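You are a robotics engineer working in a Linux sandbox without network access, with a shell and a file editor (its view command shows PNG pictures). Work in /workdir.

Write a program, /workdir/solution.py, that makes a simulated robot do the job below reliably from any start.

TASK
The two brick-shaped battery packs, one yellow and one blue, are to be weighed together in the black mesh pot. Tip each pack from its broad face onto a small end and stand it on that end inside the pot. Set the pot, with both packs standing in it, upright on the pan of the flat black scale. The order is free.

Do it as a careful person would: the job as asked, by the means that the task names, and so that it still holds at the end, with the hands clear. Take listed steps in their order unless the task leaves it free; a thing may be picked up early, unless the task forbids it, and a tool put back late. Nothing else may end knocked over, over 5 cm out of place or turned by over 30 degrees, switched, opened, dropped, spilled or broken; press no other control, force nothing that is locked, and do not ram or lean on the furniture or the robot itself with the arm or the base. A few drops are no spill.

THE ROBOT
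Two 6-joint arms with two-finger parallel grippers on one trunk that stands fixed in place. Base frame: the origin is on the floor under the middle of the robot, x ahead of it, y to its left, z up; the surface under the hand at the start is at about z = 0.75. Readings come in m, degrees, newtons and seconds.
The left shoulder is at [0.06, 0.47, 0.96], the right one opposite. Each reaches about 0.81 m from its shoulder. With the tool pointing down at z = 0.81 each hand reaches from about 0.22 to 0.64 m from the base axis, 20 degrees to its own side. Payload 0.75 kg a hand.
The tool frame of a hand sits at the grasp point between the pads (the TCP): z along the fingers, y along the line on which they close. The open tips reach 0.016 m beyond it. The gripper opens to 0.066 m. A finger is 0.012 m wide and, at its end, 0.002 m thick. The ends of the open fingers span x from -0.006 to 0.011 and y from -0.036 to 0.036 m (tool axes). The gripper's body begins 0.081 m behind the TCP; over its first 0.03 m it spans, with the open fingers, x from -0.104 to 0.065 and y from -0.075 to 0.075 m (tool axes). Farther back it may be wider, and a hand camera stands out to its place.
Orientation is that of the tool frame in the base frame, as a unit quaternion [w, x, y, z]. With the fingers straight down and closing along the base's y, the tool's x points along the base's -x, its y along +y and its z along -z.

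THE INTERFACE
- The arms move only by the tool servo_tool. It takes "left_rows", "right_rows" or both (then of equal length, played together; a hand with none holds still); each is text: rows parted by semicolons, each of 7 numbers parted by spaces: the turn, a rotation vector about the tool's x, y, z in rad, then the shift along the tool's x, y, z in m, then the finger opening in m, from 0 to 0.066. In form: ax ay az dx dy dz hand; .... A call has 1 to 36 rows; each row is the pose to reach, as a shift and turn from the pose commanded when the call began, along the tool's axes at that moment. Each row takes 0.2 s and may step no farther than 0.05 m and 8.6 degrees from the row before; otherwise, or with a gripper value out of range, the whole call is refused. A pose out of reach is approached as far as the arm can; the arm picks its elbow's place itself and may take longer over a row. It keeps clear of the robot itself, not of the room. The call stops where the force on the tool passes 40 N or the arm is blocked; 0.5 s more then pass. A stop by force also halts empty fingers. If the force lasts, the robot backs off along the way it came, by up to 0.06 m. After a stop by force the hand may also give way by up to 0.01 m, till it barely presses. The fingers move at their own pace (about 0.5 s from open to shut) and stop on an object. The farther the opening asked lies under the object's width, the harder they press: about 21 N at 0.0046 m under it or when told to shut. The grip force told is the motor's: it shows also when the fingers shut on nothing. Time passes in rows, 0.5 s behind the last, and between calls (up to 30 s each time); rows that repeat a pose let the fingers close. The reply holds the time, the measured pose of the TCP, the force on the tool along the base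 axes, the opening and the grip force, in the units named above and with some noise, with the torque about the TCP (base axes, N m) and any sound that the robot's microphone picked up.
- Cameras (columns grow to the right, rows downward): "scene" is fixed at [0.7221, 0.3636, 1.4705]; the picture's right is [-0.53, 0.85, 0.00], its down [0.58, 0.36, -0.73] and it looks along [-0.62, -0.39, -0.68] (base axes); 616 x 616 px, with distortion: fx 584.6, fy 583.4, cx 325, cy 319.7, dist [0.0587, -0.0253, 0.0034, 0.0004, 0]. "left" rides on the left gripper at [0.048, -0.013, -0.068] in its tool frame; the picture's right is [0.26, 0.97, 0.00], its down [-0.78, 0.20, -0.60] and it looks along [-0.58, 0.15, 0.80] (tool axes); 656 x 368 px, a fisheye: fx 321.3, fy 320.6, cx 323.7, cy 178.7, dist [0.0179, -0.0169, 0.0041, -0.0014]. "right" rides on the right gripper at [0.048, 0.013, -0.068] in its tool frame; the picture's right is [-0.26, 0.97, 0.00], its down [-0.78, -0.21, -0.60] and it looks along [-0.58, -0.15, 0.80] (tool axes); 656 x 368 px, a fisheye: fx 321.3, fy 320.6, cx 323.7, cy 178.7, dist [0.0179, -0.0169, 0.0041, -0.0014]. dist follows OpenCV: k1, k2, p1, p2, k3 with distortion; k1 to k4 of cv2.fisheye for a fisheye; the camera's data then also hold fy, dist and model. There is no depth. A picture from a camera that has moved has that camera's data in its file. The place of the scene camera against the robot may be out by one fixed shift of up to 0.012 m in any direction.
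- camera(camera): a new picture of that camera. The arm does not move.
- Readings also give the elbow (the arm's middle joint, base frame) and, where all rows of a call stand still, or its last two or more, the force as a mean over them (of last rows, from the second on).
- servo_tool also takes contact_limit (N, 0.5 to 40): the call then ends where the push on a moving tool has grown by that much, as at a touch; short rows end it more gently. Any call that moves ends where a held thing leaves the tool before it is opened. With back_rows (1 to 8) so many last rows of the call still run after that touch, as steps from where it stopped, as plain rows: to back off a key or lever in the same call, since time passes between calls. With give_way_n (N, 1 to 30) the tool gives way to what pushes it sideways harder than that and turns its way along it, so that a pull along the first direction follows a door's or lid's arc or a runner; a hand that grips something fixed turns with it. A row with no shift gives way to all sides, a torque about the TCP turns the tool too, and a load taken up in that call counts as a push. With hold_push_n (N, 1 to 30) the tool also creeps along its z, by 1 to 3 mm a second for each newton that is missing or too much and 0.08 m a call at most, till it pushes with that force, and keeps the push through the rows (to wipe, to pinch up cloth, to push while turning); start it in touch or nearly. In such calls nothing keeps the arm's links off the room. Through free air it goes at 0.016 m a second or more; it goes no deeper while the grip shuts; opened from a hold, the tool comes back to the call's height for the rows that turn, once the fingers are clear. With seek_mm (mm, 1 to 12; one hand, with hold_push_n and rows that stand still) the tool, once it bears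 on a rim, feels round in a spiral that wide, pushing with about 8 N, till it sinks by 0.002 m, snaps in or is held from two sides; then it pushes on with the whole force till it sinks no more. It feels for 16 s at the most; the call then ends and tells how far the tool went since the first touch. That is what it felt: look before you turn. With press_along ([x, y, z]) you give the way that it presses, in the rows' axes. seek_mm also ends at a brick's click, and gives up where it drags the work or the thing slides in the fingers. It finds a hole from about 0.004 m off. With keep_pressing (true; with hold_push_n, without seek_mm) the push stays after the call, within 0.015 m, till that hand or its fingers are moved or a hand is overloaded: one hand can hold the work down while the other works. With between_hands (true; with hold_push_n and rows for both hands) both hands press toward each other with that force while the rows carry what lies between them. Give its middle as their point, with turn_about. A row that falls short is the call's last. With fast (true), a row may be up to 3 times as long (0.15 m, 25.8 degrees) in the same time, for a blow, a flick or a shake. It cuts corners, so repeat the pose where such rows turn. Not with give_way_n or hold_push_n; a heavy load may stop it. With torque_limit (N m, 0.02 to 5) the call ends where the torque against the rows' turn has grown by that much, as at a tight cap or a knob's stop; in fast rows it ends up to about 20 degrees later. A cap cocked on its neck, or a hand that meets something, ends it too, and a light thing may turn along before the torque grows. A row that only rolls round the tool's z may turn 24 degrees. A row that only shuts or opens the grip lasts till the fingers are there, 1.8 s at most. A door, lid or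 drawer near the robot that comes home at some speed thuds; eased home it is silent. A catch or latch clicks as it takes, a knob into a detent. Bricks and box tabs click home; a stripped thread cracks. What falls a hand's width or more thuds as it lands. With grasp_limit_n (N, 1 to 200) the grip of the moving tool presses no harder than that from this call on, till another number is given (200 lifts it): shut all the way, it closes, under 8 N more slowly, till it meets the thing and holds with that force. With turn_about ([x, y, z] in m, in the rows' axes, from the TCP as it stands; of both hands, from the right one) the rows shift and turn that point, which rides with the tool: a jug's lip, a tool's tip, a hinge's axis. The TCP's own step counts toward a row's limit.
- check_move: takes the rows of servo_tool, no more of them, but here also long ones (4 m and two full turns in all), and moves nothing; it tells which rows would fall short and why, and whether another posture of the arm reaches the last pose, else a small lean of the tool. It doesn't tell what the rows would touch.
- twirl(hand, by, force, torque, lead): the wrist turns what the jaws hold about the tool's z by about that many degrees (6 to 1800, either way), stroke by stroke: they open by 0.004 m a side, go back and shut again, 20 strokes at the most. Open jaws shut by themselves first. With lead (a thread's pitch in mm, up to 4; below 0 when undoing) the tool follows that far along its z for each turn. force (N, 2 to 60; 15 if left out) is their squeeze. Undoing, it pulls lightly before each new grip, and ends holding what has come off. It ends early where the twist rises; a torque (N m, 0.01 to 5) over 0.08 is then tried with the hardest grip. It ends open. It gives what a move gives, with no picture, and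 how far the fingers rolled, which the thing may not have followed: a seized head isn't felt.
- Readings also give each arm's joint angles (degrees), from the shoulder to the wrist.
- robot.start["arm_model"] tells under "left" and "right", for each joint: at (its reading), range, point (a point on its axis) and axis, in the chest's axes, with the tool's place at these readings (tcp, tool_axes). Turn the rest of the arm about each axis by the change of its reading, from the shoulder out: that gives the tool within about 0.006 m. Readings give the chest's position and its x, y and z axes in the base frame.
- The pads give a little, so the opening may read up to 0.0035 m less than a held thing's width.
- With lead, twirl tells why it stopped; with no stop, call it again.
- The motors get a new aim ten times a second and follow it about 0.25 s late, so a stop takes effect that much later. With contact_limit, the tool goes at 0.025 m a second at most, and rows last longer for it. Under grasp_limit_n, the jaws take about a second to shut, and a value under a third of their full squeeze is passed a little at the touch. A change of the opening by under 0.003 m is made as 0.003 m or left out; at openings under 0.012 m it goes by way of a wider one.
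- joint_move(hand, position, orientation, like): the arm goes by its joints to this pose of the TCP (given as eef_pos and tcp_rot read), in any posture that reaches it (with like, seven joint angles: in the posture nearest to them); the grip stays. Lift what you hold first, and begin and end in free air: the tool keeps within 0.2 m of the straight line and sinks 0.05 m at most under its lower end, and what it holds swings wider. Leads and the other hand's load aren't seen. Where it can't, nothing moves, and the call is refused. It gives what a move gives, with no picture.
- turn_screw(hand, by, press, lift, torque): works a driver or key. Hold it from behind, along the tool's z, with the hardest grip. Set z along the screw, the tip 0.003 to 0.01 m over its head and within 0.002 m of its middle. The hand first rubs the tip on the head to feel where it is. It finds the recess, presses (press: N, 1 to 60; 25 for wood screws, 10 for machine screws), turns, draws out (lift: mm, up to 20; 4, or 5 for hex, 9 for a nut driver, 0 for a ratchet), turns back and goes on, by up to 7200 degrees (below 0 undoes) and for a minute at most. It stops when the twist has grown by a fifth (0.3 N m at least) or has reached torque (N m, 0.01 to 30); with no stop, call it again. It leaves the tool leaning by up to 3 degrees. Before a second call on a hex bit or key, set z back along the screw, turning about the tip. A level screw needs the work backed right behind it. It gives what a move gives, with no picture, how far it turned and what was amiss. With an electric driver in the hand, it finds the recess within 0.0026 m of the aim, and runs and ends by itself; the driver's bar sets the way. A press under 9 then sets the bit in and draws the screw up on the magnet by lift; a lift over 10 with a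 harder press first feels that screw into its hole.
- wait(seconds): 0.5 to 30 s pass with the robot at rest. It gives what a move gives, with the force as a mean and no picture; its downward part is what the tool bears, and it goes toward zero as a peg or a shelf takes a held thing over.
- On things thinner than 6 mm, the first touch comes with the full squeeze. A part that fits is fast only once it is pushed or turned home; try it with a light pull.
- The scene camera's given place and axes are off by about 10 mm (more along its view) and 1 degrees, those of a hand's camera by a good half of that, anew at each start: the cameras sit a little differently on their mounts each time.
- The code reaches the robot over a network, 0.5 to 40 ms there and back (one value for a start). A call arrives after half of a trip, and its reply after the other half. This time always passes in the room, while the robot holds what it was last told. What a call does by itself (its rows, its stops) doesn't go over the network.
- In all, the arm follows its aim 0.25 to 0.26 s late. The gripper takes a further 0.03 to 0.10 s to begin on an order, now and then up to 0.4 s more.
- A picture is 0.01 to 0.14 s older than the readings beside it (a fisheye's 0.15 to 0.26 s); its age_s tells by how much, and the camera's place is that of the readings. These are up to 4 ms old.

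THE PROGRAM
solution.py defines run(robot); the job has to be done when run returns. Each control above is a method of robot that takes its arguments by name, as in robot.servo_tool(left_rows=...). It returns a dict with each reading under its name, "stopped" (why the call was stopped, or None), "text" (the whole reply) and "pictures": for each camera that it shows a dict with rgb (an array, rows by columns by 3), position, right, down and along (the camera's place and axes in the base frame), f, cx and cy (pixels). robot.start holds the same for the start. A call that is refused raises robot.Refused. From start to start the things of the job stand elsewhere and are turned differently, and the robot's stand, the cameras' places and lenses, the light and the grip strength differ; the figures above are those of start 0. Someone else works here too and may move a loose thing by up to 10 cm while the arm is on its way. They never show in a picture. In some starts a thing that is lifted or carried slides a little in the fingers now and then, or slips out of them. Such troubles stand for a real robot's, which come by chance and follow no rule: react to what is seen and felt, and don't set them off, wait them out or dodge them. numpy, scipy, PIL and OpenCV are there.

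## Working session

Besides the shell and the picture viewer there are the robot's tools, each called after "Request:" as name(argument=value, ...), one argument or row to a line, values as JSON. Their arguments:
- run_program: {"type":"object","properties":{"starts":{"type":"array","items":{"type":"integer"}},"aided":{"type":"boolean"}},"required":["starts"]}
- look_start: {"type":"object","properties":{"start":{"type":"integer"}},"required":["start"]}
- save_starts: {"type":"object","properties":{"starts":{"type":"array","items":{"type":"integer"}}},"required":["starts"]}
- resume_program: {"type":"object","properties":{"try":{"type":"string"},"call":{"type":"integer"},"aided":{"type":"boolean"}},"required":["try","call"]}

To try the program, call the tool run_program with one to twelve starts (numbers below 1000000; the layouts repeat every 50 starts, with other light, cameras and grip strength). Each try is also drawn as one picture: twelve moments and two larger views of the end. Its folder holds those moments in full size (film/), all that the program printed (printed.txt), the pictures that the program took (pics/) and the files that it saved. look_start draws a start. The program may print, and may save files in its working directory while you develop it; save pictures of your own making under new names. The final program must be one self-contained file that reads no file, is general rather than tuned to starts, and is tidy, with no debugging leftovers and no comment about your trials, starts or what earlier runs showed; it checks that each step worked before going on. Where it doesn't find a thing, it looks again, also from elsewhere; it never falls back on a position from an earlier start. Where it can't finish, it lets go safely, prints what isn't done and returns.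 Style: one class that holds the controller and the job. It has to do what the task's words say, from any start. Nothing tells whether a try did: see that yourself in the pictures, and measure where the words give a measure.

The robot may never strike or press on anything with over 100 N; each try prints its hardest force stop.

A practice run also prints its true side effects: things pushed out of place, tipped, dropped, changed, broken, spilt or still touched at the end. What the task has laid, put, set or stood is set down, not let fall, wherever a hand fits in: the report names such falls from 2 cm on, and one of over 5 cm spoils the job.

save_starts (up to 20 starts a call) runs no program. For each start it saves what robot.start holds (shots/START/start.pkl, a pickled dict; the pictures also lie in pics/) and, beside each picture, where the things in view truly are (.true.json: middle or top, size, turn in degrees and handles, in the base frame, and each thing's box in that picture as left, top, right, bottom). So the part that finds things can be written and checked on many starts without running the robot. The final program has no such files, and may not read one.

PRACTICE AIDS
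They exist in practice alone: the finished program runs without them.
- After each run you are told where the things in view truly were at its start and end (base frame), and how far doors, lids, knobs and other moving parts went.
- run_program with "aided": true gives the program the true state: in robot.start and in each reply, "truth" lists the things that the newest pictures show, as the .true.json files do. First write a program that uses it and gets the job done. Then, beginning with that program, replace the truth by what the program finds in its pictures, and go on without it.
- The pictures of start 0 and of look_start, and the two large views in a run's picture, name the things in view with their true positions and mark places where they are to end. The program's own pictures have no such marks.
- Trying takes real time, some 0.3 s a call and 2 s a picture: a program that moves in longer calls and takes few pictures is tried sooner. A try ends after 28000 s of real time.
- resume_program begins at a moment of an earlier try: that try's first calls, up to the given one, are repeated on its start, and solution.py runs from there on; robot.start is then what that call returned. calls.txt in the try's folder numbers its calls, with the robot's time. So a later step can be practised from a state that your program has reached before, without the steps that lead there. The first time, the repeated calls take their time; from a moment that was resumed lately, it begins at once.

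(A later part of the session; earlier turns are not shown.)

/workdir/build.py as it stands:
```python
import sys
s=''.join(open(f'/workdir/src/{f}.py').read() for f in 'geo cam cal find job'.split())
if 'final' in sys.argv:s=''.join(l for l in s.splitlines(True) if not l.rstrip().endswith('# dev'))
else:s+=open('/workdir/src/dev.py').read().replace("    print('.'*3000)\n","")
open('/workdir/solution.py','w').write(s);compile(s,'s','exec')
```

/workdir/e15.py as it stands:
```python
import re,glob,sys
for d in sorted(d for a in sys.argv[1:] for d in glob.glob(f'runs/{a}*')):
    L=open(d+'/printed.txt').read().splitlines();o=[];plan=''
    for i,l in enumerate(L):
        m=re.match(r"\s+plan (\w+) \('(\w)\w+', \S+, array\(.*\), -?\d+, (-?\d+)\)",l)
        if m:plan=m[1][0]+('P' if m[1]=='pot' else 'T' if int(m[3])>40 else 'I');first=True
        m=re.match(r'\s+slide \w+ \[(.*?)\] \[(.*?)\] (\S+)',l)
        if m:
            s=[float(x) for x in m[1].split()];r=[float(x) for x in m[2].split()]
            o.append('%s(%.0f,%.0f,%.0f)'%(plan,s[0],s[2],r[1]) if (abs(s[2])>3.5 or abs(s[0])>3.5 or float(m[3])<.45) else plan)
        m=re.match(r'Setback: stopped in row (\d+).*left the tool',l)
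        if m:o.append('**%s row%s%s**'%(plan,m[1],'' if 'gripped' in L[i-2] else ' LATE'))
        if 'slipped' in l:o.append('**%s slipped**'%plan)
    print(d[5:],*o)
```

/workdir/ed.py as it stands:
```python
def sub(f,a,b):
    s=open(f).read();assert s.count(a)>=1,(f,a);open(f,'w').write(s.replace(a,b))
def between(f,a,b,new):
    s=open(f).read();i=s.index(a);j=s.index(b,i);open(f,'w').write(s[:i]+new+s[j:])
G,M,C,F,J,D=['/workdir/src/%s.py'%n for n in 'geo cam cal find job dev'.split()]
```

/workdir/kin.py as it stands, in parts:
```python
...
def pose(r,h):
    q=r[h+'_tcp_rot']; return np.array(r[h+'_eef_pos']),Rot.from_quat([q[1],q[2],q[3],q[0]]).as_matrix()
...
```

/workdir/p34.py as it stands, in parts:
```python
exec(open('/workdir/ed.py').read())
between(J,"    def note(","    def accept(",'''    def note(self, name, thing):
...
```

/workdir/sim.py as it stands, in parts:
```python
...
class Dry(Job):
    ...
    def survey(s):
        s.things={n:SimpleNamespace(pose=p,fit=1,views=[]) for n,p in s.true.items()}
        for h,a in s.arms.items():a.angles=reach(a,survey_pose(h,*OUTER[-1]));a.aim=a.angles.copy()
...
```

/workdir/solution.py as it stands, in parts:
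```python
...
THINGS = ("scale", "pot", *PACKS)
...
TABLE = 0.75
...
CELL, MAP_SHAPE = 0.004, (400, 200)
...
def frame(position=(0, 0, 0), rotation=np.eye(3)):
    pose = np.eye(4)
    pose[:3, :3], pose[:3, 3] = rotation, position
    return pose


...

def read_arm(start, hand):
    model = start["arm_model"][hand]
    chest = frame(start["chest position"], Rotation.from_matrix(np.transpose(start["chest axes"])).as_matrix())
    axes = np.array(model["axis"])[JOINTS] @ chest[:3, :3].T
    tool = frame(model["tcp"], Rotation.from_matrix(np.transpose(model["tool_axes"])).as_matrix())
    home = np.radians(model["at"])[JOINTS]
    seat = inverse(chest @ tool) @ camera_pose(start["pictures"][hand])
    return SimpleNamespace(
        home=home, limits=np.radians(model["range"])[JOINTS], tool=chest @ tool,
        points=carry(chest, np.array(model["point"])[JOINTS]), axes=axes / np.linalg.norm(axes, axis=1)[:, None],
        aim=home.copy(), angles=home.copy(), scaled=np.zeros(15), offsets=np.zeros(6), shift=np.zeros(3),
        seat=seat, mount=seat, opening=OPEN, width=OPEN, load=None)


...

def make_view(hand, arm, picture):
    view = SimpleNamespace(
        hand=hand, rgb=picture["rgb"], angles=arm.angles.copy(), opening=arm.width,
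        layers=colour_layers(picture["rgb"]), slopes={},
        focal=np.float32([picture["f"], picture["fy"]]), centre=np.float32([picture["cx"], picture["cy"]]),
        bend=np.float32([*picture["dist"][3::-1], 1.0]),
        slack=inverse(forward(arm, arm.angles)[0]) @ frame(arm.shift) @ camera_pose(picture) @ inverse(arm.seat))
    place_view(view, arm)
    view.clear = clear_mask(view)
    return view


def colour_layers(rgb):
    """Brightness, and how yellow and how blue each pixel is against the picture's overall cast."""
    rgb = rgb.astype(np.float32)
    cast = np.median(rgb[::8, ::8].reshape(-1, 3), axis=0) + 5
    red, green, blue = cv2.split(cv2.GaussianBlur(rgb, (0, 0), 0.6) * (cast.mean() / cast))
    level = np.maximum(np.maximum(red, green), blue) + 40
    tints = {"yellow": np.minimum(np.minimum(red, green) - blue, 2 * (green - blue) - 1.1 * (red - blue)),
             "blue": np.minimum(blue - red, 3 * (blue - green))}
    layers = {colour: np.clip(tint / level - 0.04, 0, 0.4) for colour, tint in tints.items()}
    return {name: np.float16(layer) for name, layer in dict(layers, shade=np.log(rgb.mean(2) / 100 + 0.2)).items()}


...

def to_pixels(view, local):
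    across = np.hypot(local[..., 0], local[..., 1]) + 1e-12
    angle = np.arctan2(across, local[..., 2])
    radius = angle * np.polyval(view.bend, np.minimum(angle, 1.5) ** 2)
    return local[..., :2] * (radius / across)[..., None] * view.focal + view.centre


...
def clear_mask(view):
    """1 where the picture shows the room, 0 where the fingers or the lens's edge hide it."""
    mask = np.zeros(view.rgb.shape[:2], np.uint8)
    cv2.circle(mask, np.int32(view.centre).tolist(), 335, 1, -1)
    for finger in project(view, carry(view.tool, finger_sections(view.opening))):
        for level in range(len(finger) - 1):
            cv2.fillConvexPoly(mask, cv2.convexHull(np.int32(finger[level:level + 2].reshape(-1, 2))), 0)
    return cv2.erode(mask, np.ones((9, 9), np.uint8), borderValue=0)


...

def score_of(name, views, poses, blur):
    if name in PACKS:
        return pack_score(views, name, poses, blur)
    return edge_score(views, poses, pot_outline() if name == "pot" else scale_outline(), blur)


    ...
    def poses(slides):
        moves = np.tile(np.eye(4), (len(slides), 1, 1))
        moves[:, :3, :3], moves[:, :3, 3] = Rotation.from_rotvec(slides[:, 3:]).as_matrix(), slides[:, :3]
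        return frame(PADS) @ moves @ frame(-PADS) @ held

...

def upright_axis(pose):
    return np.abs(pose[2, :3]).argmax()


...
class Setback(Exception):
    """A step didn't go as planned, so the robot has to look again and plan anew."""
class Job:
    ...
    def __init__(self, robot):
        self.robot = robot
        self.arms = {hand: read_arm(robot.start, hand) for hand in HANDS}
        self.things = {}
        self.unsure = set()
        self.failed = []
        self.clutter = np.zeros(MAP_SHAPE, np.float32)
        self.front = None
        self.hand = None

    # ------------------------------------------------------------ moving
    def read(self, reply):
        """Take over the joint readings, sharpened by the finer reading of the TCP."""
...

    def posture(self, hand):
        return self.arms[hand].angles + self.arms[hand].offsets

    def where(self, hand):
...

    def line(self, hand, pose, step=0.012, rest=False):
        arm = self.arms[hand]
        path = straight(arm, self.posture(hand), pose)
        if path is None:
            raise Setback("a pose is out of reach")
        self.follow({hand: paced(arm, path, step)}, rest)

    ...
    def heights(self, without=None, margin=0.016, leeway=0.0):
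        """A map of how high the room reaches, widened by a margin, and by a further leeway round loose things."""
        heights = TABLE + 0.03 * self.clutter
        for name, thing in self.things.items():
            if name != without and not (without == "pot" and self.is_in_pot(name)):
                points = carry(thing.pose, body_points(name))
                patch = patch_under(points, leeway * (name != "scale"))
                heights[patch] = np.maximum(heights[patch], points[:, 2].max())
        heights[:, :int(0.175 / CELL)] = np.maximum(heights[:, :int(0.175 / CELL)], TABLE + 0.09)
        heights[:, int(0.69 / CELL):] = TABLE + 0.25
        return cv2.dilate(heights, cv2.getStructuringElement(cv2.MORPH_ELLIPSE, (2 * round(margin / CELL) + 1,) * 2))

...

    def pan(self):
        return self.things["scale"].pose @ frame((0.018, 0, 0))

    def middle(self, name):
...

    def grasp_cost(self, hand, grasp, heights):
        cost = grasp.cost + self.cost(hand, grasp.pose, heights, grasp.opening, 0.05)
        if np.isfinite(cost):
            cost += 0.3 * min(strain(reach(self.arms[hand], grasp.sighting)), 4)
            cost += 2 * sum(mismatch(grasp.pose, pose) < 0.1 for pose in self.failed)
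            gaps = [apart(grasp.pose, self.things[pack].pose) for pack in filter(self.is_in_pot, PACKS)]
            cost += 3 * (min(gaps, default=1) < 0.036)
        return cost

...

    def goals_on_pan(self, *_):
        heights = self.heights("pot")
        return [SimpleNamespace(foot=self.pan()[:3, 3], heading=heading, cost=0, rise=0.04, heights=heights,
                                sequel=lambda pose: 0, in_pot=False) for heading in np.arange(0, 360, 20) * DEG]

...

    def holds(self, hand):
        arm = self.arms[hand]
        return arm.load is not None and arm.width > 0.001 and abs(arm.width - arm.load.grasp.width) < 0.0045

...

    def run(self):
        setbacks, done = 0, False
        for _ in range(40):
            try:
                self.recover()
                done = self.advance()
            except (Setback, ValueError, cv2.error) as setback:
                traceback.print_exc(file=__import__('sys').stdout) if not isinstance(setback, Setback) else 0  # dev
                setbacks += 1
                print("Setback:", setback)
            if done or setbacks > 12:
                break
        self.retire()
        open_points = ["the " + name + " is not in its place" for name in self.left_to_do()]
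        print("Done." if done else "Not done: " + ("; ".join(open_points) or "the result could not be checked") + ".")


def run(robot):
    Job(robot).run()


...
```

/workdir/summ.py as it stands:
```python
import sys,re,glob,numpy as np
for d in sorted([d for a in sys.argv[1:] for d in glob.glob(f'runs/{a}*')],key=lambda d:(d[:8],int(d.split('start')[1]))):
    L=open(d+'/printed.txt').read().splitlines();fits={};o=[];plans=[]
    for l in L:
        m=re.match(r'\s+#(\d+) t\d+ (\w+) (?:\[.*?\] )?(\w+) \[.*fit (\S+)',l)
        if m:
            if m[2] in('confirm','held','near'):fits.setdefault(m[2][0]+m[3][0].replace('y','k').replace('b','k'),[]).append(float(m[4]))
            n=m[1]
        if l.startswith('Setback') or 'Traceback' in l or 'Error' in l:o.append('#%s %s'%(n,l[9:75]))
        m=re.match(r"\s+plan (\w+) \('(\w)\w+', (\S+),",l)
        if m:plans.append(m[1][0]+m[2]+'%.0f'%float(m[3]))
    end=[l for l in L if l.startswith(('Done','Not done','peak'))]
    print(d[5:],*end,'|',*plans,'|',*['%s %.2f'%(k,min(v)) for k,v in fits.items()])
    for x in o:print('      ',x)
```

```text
truly, at the end (base frame, m): yellow battery pack middle [0.358, -0.104, 0.807], turned 133.0 degrees; pen pot top [0.371, -0.115, 0.772], turned 26.0 degrees; blue battery pack middle [0.384, -0.125, 0.807], turned -47.0 degrees; pen pot middle [0.371, -0.115, 0.817], turned 26.0 degrees; parts scale pan top [0.368, -0.12, 0.768], turned -90.0 degrees; vented cover middle [0.369, 0.671, 0.796], turned -90.0 degrees; drone frame middle [0.365, 0.687, 0.78], turned -90.0 degrees; parts scale tare button middle [0.264, -0.175, 0.769], slid to -0.0 (shut 0.0, open 0.002); keypad zero key middle [0.573, 0.447, 0.755], slid to -0.0 (shut 0.0, open 0.001); keypad point key middle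 [0.574, 0.42, 0.755], slid to -0.0 (shut 0.0, open 0.001); right arrow key middle [0.572, 0.481, 0.755], slid to -0.0 (shut 0.0, open 0.001); down arrow key middle [0.571, 0.5, 0.755], slid to -0.0 (shut 0.0, open 0.001); left arrow key middle [0.57, 0.518, 0.755], slid to -0.0 (shut 0.0, open 0.001); keypad enter key middle [0.584, 0.401, 0.756], slid to -0.0 (shut 0.0, open 0.001); keypad one key middle [0.591, 0.457, 0.756], slid to -0.0 (shut 0.0, open 0.001); keypad two key middle [0.591, 0.439, 0.756], slid to -0.0 (shut 0.0, open 0.001)
truly, parts that move: parts scale tare button slides from 0 (shut) to 2 (open) mm: -0 at the start, -0 to -0 on the way, -0 at the end; keypad enter key slides from 0 (shut) to 1 (open) mm: -0 at the start, -0 to -0 on the way, -0 at the end; keypad point key slides from 0 (shut) to 1 (open) mm: -0 at the start, -0 to -0 on the way, -0 at the end; mouse menu button slides from 0 (shut) to 1 (open) mm: -0 at the start, -0 to -0 on the way, -0 at the end; throttle dial turns from 0 (shut) to 180 (open) degrees: 0 at the start, 0 to 0 on the way, 0 at the end; printer door turns from 0 (shut) to 115 (open) degrees: 0 at the start, 0 to 0 on the way, 0 at the end; keypad zero key slides from 0 (shut) to 1 (open) mm: -0 at the start, -0 to -0 on the way, -0 at the end; right arrow key slides from 0 (shut) to 1 (open) mm: -0 at the start, -0 to -0 on the way, -0 at the end
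                                                                                                                                                                                                                                                                                                                                                                                                                                                                                                                                                                                                                                                                                                                                                                                                                                                                                                                                                                                                                                                                                                                                                                                                                                                                                                                                                                                                                                                                                                                                                                                                                                                                                                                                                                                                                                                                                                                                                                                                                                                                                                                                                                                                                                                                                                                                                                                                                                                                                                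                                                                                                  .

start 79: the program ran to its end; ended at 556 s after 281 calls; force stops 0; side effects: none; picture: runs/024_start79/film.png
truly, at the start (base frame, m): yellow battery pack middle [0.353, -0.231, 0.76], turned -133.0 degrees; pen pot top [0.381, 0.224, 0.754], turned -96.0 degrees; blue battery pack middle [0.271, 0.391, 0.76], turned -130.0 degrees; pen pot middle [0.381, 0.224, 0.799], turned -96.0 degrees; parts scale pan top [0.368, -0.07, 0.768], turned -90.0 degrees; keypad point key middle [0.574, 0.469, 0.755], slid to -0.0 (shut 0.0, open 0.001); keypad enter key middle [0.584, 0.451, 0.756], slid to -0.0 (shut 0.0, open 0.001); keypad zero key middle [0.573, 0.497, 0.755], slid to -0.0 (shut 0.0, open 0.001); wireless mouse middle [0.614, 0.407, 0.765], turned -87.0 degrees; keypad three key middle [0.592, 0.47, 0.756], slid to -0.0 (shut 0.0, open 0.001); parts scale middle [0.35, -0.07, 0.759], turned -90.0 degrees; keypad two key middle [0.592, 0.489, 0.756], slid to -0.0 (shut 0.0, open 0.001); parts scale tare button middle [0.264, -0.125, 0.769], slid to -0.0 (shut 0.0, open 0.002); right arrow key middle [0.572, 0.531, 0.755], slid to -0.0 (shut 0.0, open 0.001); keypad plus key middle [0.611, 0.452, 0.757], slid to -0.0 (shut 0.0, open 0.001); keypad one key middle [0.591, 0.507, 0.756], slid to -0.0 (shut 0.0, open 0.001)
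truly, at the end (base frame, m): yellow battery pack middle [0.38, -0.075, 0.807], turned 160.0 degrees; pen pot top [0.367, -0.067, 0.772], turned -145.0 degrees; blue battery pack middle [0.352, -0.054, 0.807], turned 160.0 degrees; pen pot middle [0.367, -0.067, 0.817], turned -145.0 degrees; parts scale pan top [0.368, -0.07, 0.768], turned -90.0 degrees; vented cover middle [0.369, 0.72, 0.796], turned -90.0 degrees; drone frame middle [0.365, 0.737, 0.78], turned -90.0 degrees; keypad point key middle [0.574, 0.469, 0.755], slid to -0.0 (shut 0.0, open 0.001); keypad zero key middle [0.573, 0.497, 0.755], slid to -0.0 (shut 0.0, open 0.001); parts scale tare button middle [0.264, -0.125, 0.769], slid to -0.0 (shut 0.0, open 0.002); keypad enter key middle [0.584, 0.451, 0.756], slid to -0.0 (shut 0.0, open 0.001); brushless motor middle [0.499, 0.218, 0.762], turned -70.0 degrees; right arrow key middle [0.572, 0.531, 0.755], slid to -0.0 (shut 0.0, open 0.001); down arrow key middle [0.571, 0.55, 0.755], slid to -0.0 (shut 0.0, open 0.001); keypad three key middle [0.592, 0.47, 0.756], slid to -0.0 (shut 0.0, open 0.001); keypad two key middle [0.592, 0.489, 0.756], slid to -0.0 (shut 0.0, open 0.001)
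truly, parts that move: keypad point key slides from 0 (shut) to 1 (open) mm: -0 at the start, -0 to -0 on the way, -0 at the end; keypad enter key slides from 0 (shut) to 1 (open) mm: -0 at the start, -0 to -0 on the way, -0 at the end; keypad zero key slides from 0 (shut) to 1 (open) mm: -0 at the start, -0 to -0 on the way, -0 at the end; keypad three key slides from 0 (shut) to 1 (open) mm: -0 at the start, -0 to -0 on the way, -0 at the end; keypad two key slides from 0 (shut) to 1 (open) mm: -0 at the start, -0 to -0 on the way, -0 at the end; parts scale tare button slides from 0 (shut) to 2 (open) mm: -0 at the start, -0 to -0 on the way, -0 at the end; right arrow key slides from 0 (shut) to 1 (open) mm: -0 at the start, -0 to -0 on the way, -0 at the end; keypad plus key slides from 0 (shut) to 1 (open) mm: -0 at the start, -0 to -0 on the way, -0 at the end
                                                                                                                                                                                                                                                                                                                                                                                                                                                                                                                                                                                                                                                                                                                                                                                                                                                                                                                                                                                                                                                                                                                                                                                                                                                                                                                                                                                                                                                                                                                                                                               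                                                                                                                                                                                                                                                                                                                                                                                                                                                                                                                                                                                                                                                                                                                                                                                                                                                                                                                                                                                                                   .

start 52: the program ran to its end; ended at 511 s after 263 calls; force stops 0; side effects: none; picture: runs/024_start52/film.png
truly, at the start (base frame, m): yellow battery pack middle [0.346, -0.418, 0.76], turned -137.0 degrees; pen pot top [0.354, 0.183, 0.754], turned 15.0 degrees; blue battery pack middle [0.301, 0.342, 0.76], turned 92.0 degrees; pen pot middle [0.354, 0.183, 0.799], turned 15.0 degrees; parts scale pan top [0.368, -0.12, 0.768], turned -90.0 degrees; parts scale middle [0.35, -0.12, 0.759], turned -90.0 degrees; parts scale tare button middle [0.264, -0.175, 0.769], slid to -0.0 (shut 0.0, open 0.002); brushless motor middle [0.499, 0.168, 0.762], turned -70.0 degrees; brushless motor middle [0.549, 0.166, 0.762], turned 60.0 degrees; brushless motor middle [0.512,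 0.119, 0.762], turned -25.0 degrees; wireless mouse middle [0.614, 0.357, 0.765], turned -87.0 degrees; insulating tape middle [0.632, 0.275, 0.759], turned -90.0 degrees; keypad enter key middle [0.584, 0.401, 0.756], slid to -0.0 (shut 0.0, open 0.001); keypad point key middle [0.574, 0.419, 0.755], slid to -0.0 (shut 0.0, open 0.001); mouse menu button middle [0.641, 0.347, 0.767], slid to -0.0 (shut 0.0, open 0.001); mouse main button middle [0.639, 0.371, 0.768], slid to -0.0 (shut 0.0, open 0.001)
truly, at the end (base frame, m): yellow battery pack middle [0.386, -0.129, 0.807], turned -105.0 degrees; pen pot top [0.371, -0.118, 0.772], turned -30.0 degrees; blue battery pack middle [0.358, -0.106, 0.807], turned -105.0 degrees; pen pot middle [0.371, -0.118, 0.817], turned -30.0 degrees; parts scale pan top [0.368, -0.12, 0.768], turned -90.0 degrees; parts scale tare button middle [0.264, -0.175, 0.769], slid to -0.0 (shut 0.0, open 0.002); keypad zero key middle [0.573, 0.447, 0.755], slid to -0.0 (shut 0.0, open 0.001); keypad point key middle [0.574, 0.419, 0.755], slid to -0.0 (shut 0.0, open 0.001); keypad enter key middle [0.584, 0.401, 0.756], slid to -0.0 (shut 0.0, open 0.001); parts scale middle [0.35, -0.12, 0.759], turned -90.0 degrees; wireless mouse middle [0.614, 0.357, 0.765], turned -87.0 degrees; brushless motor middle [0.499, 0.168, 0.762], turned -70.0 degrees; wireless keyboard middle [0.612, 0.598, 0.755], turned -88.0 degrees
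truly, parts that move: parts scale tare button slides from 0 (shut) to 2 (open) mm: -0 at the start, -0 to -0 on the way, -0 at the end; keypad enter key slides from 0 (shut) to 1 (open) mm: -0 at the start, -0 to -0 on the way, -0 at the end; keypad point key slides from 0 (shut) to 1 (open) mm: -0 at the start, -0 to -0 on the way, -0 at the end; mouse menu button slides from 0 (shut) to 1 (open) mm: -0 at the start, -0 to -0 on the way, -0 at the end; mouse main button slides from 0 (shut) to 1 (open) mm: -0 at the start, -0 to -0 on the way, -0 at the end; throttle dial turns from 0 (shut) to 180 (open) degrees: 0 at the start, 0 to 0 on the way, 0 at the end; printer door turns from 0 (shut) to 115 (open) degrees: 0 at the start, 0 to 0 on the way, 0 at the end; keypad zero key slides from 0 (shut) to 1 (open) mm: -0 at the start, -0 to -0 on the way, -0 at the end
                                                                                                                                                                                                                                                                                                                                                                                                                                                                                                                                                                                                                                                                                                                                                                                                                                                                                                                                                                                                                                                                                                                                                                                                                                                                                                                                                                                                                                                                                                                                                                            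                                                                                                                                                                                                                                                                                                                                                                                                                                                                                                                                                                                                                                                                                                                                                                                                                                                                                                                                                                                                                      .

start 53: the program ran to its end; ended at 467 s after 234 calls; force stops 0; side effects: none; picture: runs/024_start53/film.png
truly, at the start (base frame, m): yellow battery pack middle [0.479, -0.293, 0.76], turned -116.0 degrees; pen pot top [0.412, 0.107, 0.754], turned 176.0 degrees; blue battery pack middle [0.305, 0.344, 0.76], turned -66.0 degrees; pen pot middle [0.412, 0.107, 0.799], turned 176.0 degrees; parts scale pan top [0.418, -0.12, 0.768], turned -90.0 degrees; parts scale tare button middle [0.314, -0.175, 0.769], slid to -0.0 (shut 0.0, open 0.002); parts scale middle [0.4, -0.12, 0.759], turned -90.0 degrees; brushless motor middle [0.549, 0.168, 0.762], turned -70.0 degrees; brushless motor middle [0.562, 0.119, 0.762], turned -25.0 degrees; orange propeller middle [0.573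, -0.023, 0.753], turned 13.0 degrees; brushless motor middle [0.599, 0.166, 0.762], turned 60.0 degrees; orange propeller middle [0.555, 0.025, 0.753], turned -62.0 degrees; brushless motor middle [0.581, 0.074, 0.762], turned -170.0 degrees; usb stick middle [0.643, -0.005, 0.754], turned -75.0 degrees; throttle dial middle [0.732, -0.226, 0.787], turned to 0.0 degrees (shut 0.0, open 180.0); insulating tape middle [0.682, 0.275, 0.759], turned -90.0 degrees
truly, at the end (base frame, m): yellow battery pack middle [0.398, -0.1, 0.807], turned 87.0 degrees; pen pot top [0.413, -0.115, 0.772], turned 160.0 degrees; blue battery pack middle [0.427, -0.126, 0.807], turned -93.0 degrees; pen pot middle [0.413, -0.115, 0.817], turned 160.0 degrees; parts scale pan top [0.418, -0.12, 0.768], turned -90.0 degrees; vented cover middle [0.419, 0.67, 0.796], turned -90.0 degrees; parts scale tare button middle [0.314, -0.175, 0.769], slid to -0.0 (shut 0.0, open 0.002); drone frame middle [0.415, 0.687, 0.78], turned -90.0 degrees; parts scale middle [0.4, -0.12, 0.759], turned -90.0 degrees; brushless motor middle [0.549, 0.168, 0.762], turned -70.0 degrees
truly, parts that move: parts scale tare button slides from 0 (shut) to 2 (open) mm: -0 at the start, -0 to -0 on the way, -0 at the end; throttle dial turns from 0 (shut) to 180 (open) degrees: 0 at the start, 0 to 0 on the way, 0 at the end; keypad enter key slides from 0 (shut) to 1 (open) mm: -0 at the start, -0 to -0 on the way, -0 at the end; printer door turns from 0 (shut) to 115 (open) degrees: 0 at the start, 0 to 0 on the way, 0 at the end; keypad point key slides from 0 (shut) to 1 (open) mm: -0 at the start, -0 to -0 on the way, -0 at the end; keypad zero key slides from 0 (shut) to 1 (open) mm: -0 at the start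, -0 to -0 on the way, -0 at the end; right arrow key slides from 0 (shut) to 1 (open) mm: -0 at the start, -0 to -0 on the way, -0 at the end; keypad two key slides from 0 (shut) to 1 (open) mm: -0 at the start, -0 to -0 on the way, -0 at the end
                                                                                                                                                                                                                                                                                                                                                                                                                                                                                                                                                                                                                                                                                                                                                                                                                                                                                                                                                                                                                                                                                                                                                                                                                                                                                                                                                                                                                                                                                                                                                                                                                                                                                                                                                                                                                                                                                                                                                                                                                                                                                                                                                                                                                                        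                                                                                                                                                                                                                                                                                                                                                          .
```

```bash
cd /workdir && python summ.py 024; python e15.py 024
```

```text
024_start52 Done. peak MB 382 | pl2 pr0 bl2 bl2 br0 yr1 yr1 yr0 yr0 | cp 0.55 hp 0.68 cs 0.70 ck 0.56 hk 0.61
       #130 stopped in row 7 (left hand): the held thing left the tool; the co
       #191 stopped in row 10 (right hand): the held thing left the tool; the 
       #222 stopped in row 6 (right hand): the held thing left the tool; the c
024_start53 Done. peak MB 371 | pl2 pr0 bl2 br0 br0 yr1 yr0 | cp 0.57 hp 0.58 cs 0.51 ck 0.61 hk 0.59
       #148 stopped in row 8 (right hand): the held thing left the tool; the c
024_start70 Done. peak MB 363 | pr1 bl1 bl1 br0 yr3 yr1 yr0 | cp 0.53 hp 0.65 cs 0.65 ck 0.13 hk 0.58
       #109 the blue has been moved
024_start71 Done. peak MB 365 | pr1 bl2 br1 yr2 yr0 | cp 0.59 hp 0.60 cs 0.41 ck 0.58 hk 0.64
024_start72 Done. peak MB 360 | pr2 bl2 br0 yr2 yr7 yr1 yr0 | cp 0.56 hp 0.53 cs 0.46 ck 0.38 hk 0.63
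       #166 stopped in row 7 (right hand): the held thing left the tool; the c
024_start74 Done. peak MB 358 | pr1 bl2 br0 yr1 yr0 | cp 0.52 hp 0.54 cs 0.48 ck 0.57 hk 0.58
024_start75 Done. peak MB 362 | pl2 pr0 bl2 br1 yr1 yr0 | cp 0.54 hp 0.61 cs 0.56 ck 0.58 hk 0.60
024_start77 Done. peak MB 360 | pr3 pl1 pr0 bl2 br0 yr1 yr0 | cp 0.37 hp 0.69 cs 0.53 ck 0.64 hk 0.57
       #88 the pot has been moved
024_start78 Done. peak MB 363 | pl2 pr3 bl3 bl3 br1 yr7 yr0 yr1 yr0 | cp 0.24 hp 0.58 cs 0.45 ck 0.63 hk 0.64
       #89 the pot has been moved
       #115 stopped in row 7 (left hand): the held thing left the tool; the co
024_start79 Done. peak MB 361 | pl3 pr1 bl4 br1 br1 br1 br1 yr0 yr1 yr0 | cp 0.54 hp 0.55 cs 0.55 ck 0.59 hk 0.61
       #153 stopped in row 6 (right hand): the held thing left the tool; the c
       #166 stopped in row 7 (right hand): the held thing left the tool; the c
       #179 stopped in row 7 (right hand): the held thing left the tool; the c
024_start52 pP pP pP pP **bT row7** bT bT(-0,5,-2) bI bI **yT row10** yT yT **yI row6** yI yI
024_start53 pP(2,10,1) pP pP(4,11,-0) pP(-1,5,0) bT bT **bI row8** bI bI yT yT yI yI
024_start70 pP pP bT bT(4,-0,-4) bI(-2,4,-0) bI yI yI yT yT yI yI
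024_start71 pP pP bT bT bI bI yT yT yI yI
024_start72 pP(-5,6,-0) pP bT bT bI bI yI **yI row7 LATE** yI yI yT yT yI yI
024_start74 pP pP bT bT bI bI(-2,4,1) yT yT yI yI
024_start75 pP pP pP pP bT bT bI bI yT yT yI yI(-1,4,0)
024_start77 pP pP pP pP bT bT bI bI yT yT yI yI
024_start78 pP pP **bT row7** bT bT bI bI yI yI yT yT yI yI
024_start79 pP pP pP pP bT bT **bI row6** **bI row7** **bI row7** bI bI yI yI yT yT yI yI
```

```bash
cd /workdir && grep -v "home\|  set " runs/024_start72/printed.txt | grep -B14 -A8 "^Setback" | cut -c1-200; for d in runs/024*; do grep -A3 "left the tool; the commanded" $d/printed.txt | grep "TRUE" | cut -c1-90; done; grep -h "text" runs/024*/printed.txt | grep -c thud
```

```text
      TRUE 157 pen [ 420 -164  817] moved [7 0 0] tilt 0
  #157 t311 confirm pot [ 432 -163  770] up 2 fit 0.68 err [12.   0.8  2.2] tilt 0
  #157 t311 confirm blue [ 441 -175  807] up 0 fit 0.56 err [11.4  1.2  0.3] tilt 90
   plan yellow None
   plan yellow ('right', 1.7, array([ 0.41, -0.34,  0.75]), 40, 0)
  #159 t317 confirm yellow [ 317 -317  760] up 2 fit 0.77 err [12.4 -0.4  0.4] tilt 0
  #161 t320 confirm yellow [ 317 -317  760] up 2 fit 0.77 err [12.8 -0.2  0.1] tilt 0
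   gripped 0.025
      TRUE 166 yellow [ 304 -316  801] moved [-1  1 41] tilt 1
  #166 t327 nominal yellow [ 316 -316  801] up 2 fit 0.00 err [12.6 -0.6  0.4] tilt 1
   slide yellow [ 0.33  0.69 -0.26] [ 0.12  1.77 -0.  ] 0.74 [0.64]
  #166 t327 held yellow [ 315 -316  801] up 2 fit 0.74 err [12.  -0.3  0.7] tilt 1
   depth 0.014
   text osition: [0.0001, -0.0004, 0.96] chest axes: [[1.0, 0.0, 0.0], [0.0, 1.0, 0.0], [0.0, 0.0, 1.0]] stopped in row 7 (right hand): the held thing left the tool; the commanded pose is now the meas
Setback: stopped in row 7 (right hand): the held thing left the tool; the commanded pose is now the measured one
      TRUE 172 yellow [ 298 -286  763] moved [ -6  30 -38] tilt 90
  #172 t340 confirm yellow [ 318 -307  763] up 2 fit 0.38 err [ 20.1 -21.1   0.9] tilt 90
  #172 t340 find [0.71 0.51 0.45] yellow [ 311 -286  763] up 1 fit 0.71 err [13.4 -0.8  0.4] tilt 90
   plan yellow None
   plan yellow ('right', 7.33, array([ 0.43, -0.34,  0.75]), 20, 0)
  #174 t345 confirm yellow [ 310 -285  762] up 1 fit 0.82 err [12.1  0.2 -0.4] tilt 90
  #176 t348 confirm yellow [ 310 -285  762] up 1 fit 0.83 err [12.3  0.5 -0.7] tilt 90
   gripped 0.0189
      TRUE 140 blue [301 335 760] moved [ 0 -7  0] tilt 0
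      TRUE 200 yellow [ 353 -405  760] moved [ 7 13  0] tilt 0
      TRUE 230 yellow [ 444 -389  785] moved [5 1 0] tilt 90
      TRUE 172 yellow [ 298 -286  763] moved [ -6  30 -38] tilt 90
      TRUE 124 blue [466 291 760] moved [ 7 -6  0] tilt 0
      TRUE 162 blue [284  64 785] moved [ 4 -9  0] tilt 90
      TRUE 175 blue [282  59 785] moved [-2 -5  0] tilt 90
      TRUE 187 blue [285  53 785] moved [ 3 -6  0] tilt 90
0
```

View /workdir/runs/024_start72/film.png

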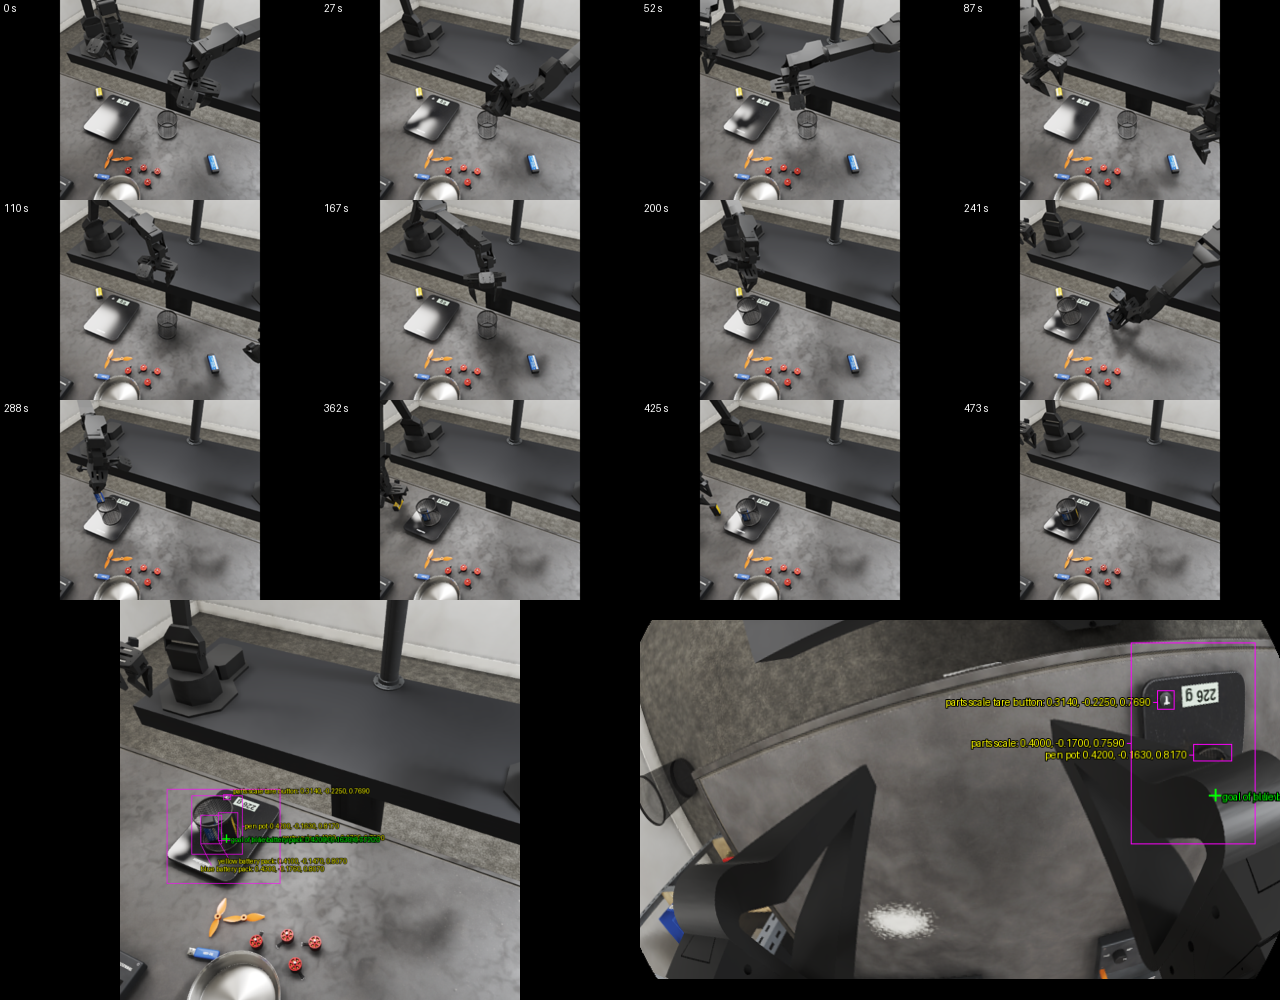

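```bash
cd /workdir && for d in runs/02[234]*; do echo -n "$(grep -h '^front' $d/printed.txt | head -1 | awk '{printf "%.0f",$2*1000}')/$(grep -h 'found scale' $d/printed.txt | head -1| sed 's/.*scale \[ *\([0-9]*\).*/\1/') "; done; echo; python - <<'E'
exec(open('/workdir/ed.py').read())
sub(M,'    level = np.maximum(np.maximum(red, green), blue) + 40','    peak = np.maximum(np.maximum(red, green), blue) + 40')
sub(M,'tint / level - 0.04','tint / peak - 0.04')
sub(C,'''        for level in range(len(finger) - 1):
            cv2.fillConvexPoly(mask, cv2.convexHull(np.int32(finger[level:level + 2].reshape(-1, 2))), 0)
''','''        for sections in zip(finger, finger[1:]):
            cv2.fillConvexPoly(mask, cv2.convexHull(np.int32(np.concatenate(sections))), 0)
''')
sub(J,'''        self.things = {}
        self.unsure = set()
        self.failed = []
        self.clutter = np.zeros(MAP_SHAPE, np.float32)
        self.front = None
        self.hand = None
''','''        self.things = {}  # what is known of the scale, the pot and the packs, by name
        self.unsure = set()  # the things that have to be looked at again
        self.failed = []  # the poses of grasps that led nowhere
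        self.clutter = np.zeros(MAP_SHAPE, np.float32)
        self.front = None  # x of the work top's front edge
        self.hand = None  # the hand that has the middle of the work top
''')
sub(J,'''        heights[:, :int(0.175 / CELL)] = np.maximum(heights[:, :int(0.175 / CELL)], TABLE + 0.09)
        heights[:, int(0.69 / CELL):] = TABLE + 0.25
''','''        # Keep well above the robot's own stand, and above whatever lies beyond the surveyed ground.
        heights[:, :int(0.175 / CELL)] = np.maximum(heights[:, :int(0.175 / CELL)], TABLE + 0.09)
        heights[:, int(0.69 / CELL):] = TABLE + 0.25
''')
sub(J,'''    def pan(self):
''','''    def pan(self):
        """The middle of the scale's pan, which lies behind its display."""
''')
sub(J,'''    def goals_on_pan(self, *_):
''','''    def goals_on_pan(self, *_):
        """The pan's middle, with the hand coming from any side."""
''')
sub(J,'''    def grasp_cost(self, hand, grasp, heights):
''','''    def grasp_cost(self, hand, grasp, heights):
        """How awkward a grasp is; more so if it has failed before or comes near a pack that stands in the pot."""
''')
sub(J,'''    def posture(self, hand):
''','''    def posture(self, hand):
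        """The true joint angles, by the calibration."""
''')
sub(J,'''    def line(self, hand, pose, step=0.012, rest=False):
''','''    def line(self, hand, pose, step=0.012, rest=False):
        """Go straight to a pose."""
''')
sub(J,'''    def holds(self, hand):
''','''    def holds(self, hand):
        """Whether the fingers stand as far apart as what they should hold is wide."""
''')
sub(J,'''    def run(self):
''','''    def run(self):
        """Work step by step till the job is seen to be done, or till there have been too many setbacks."""
''')
sub(G,'''def read_arm(start, hand):
''','''def read_arm(start, hand):
    """An arm's geometry in the base frame, with its state and a calibration that is still blank."""
''')
sub(M,'''def make_view(hand, arm, picture):
''','''def make_view(hand, arm, picture):
    """A hand camera's picture, with its lens and with the posture that it was taken in."""
''')
sub(M,'''def to_pixels(view, local):
''','''def to_pixels(view, local):
    """The fisheye's pixels for points in the camera's own frame."""
''')
sub(F,'''def score_of(name, views, poses, blur):
''','''def score_of(name, views, poses, blur):
    """How well the pictures show a thing in each of the poses."""
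''')
sub(F,'''def upright_axis(pose):
''','''def upright_axis(pose):
    """Which of a thing's own axes is nearest to the vertical; 0 for a pack that stands on a small end."""
''')
E
python build.py final; awk 'length>120{print FILENAME": "FNR": "length}' solution.py; grep -n "LOG\|# dev\|print(" solution.py; wc -l solution.py; sed -n 1,22p solution.py; sed -n '/^    def advance/,$p' solution.py; cp solution.py final_v1.py
```

```text
222/349 272/401 220/348 220/348 220/348 224/352 222/349 222/348 226/353 222/348 270/399 226/355 274/403 226/353 220/345 220/346 272/401 222/349 224/350 266/394 226/353 220/348 282/412 270/398 220/348 226/352 222/349 224/352 
1406:                print("Setback:", setback)
1417:                print("Setback:", setback)
1422:        print("Done." if done else "Not done: " + ("; ".join(open_points) or "the result could not be checked") + ".")
1426 solution.py
"""Stands two battery packs on end in a mesh pot, on the pan of a scale.

The hand cameras first survey the work top; those pictures calibrate the arms, and outlines fitted to them give the
poses of the scale, the pot and the packs. Then one step at a time is planned from where the things are: the pot goes
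onto the pan, each pack is tipped onto a small end, taken again by its top and stood in the pot. Whatever has been
handled is looked at again before the next step, so a thing that was moved or has slipped is found and taken up anew.
"""
import functools
import itertools
from copy import copy
from types import SimpleNamespace

import cv2
import numpy as np
from scipy.ndimage import maximum_filter1d, uniform_filter1d
from scipy.optimize import least_squares
from scipy.spatial.transform import Rotation

HANDS = ("left", "right")
PACKS = ("blue", "yellow")
THINGS = ("scale", "pot", *PACKS)
JOINTS = [0, 1, 3, 4, 5, 6]
    def advance(self):
        """Do the next step; tell whether the job is done."""
        if len(self.things) < len(THINGS):
            self.survey()
            return False
        while self.unsure:
            self.inspect(min(self.unsure, key=("pot", *PACKS, "scale").index))
        if not self.left_to_do():
            return True
        plan = self.next_plan()
        self.pick(plan)
        self.put(plan)
        self.failed.pop()
        rest = self.left_to_do()
        if not rest or (plan.name == "pot" and "pot" not in rest):
            self.unsure.add("scale")
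        return False

    def retire(self):
        """Set down what is still held and draw the hand back to its own side."""
        for _ in range(3):
            try:
                self.recover()
                return self.use(None)
            except Setback as setback:
                print("Setback:", setback)

    def run(self):
        """Work step by step till the job is seen to be done, or till there have been too many setbacks."""
        setbacks, done = 0, False
        for _ in range(40):
            try:
                self.recover()
                done = self.advance()
            except (Setback, ValueError, cv2.error) as setback:
                setbacks += 1
                print("Setback:", setback)
            if done or setbacks > 12:
                break
        self.retire()
        open_points = ["the " + name + " is not in its place" for name in self.left_to_do()]
        print("Done." if done else "Not done: " + ("; ".join(open_points) or "the result could not be checked") + ".")


def run(robot):
    Job(robot).run()
```

```bash
cd /workdir && python - <<'E'
exec(open('/workdir/ed.py').read())
sub(J,'''            self.survey()
            return False
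        while''','''            self.survey()
        for name in THINGS:
            if name not in self.things:
                raise Setback("the " + name + " is not to be seen")
        while''')
E
python build.py; python sim.py 0 | cut -c1-150; python build.py final; cp solution.py final_v1.py; grep -c LOG solution.py
```

```text
0 OK  pot:r 0.8(368,-120) | blue:lT 1.8(280,29) | blue:rI 0.3 | yellow:rT 1.8(389,-270) | yellow:rI 0.3 649 2s []
0
```

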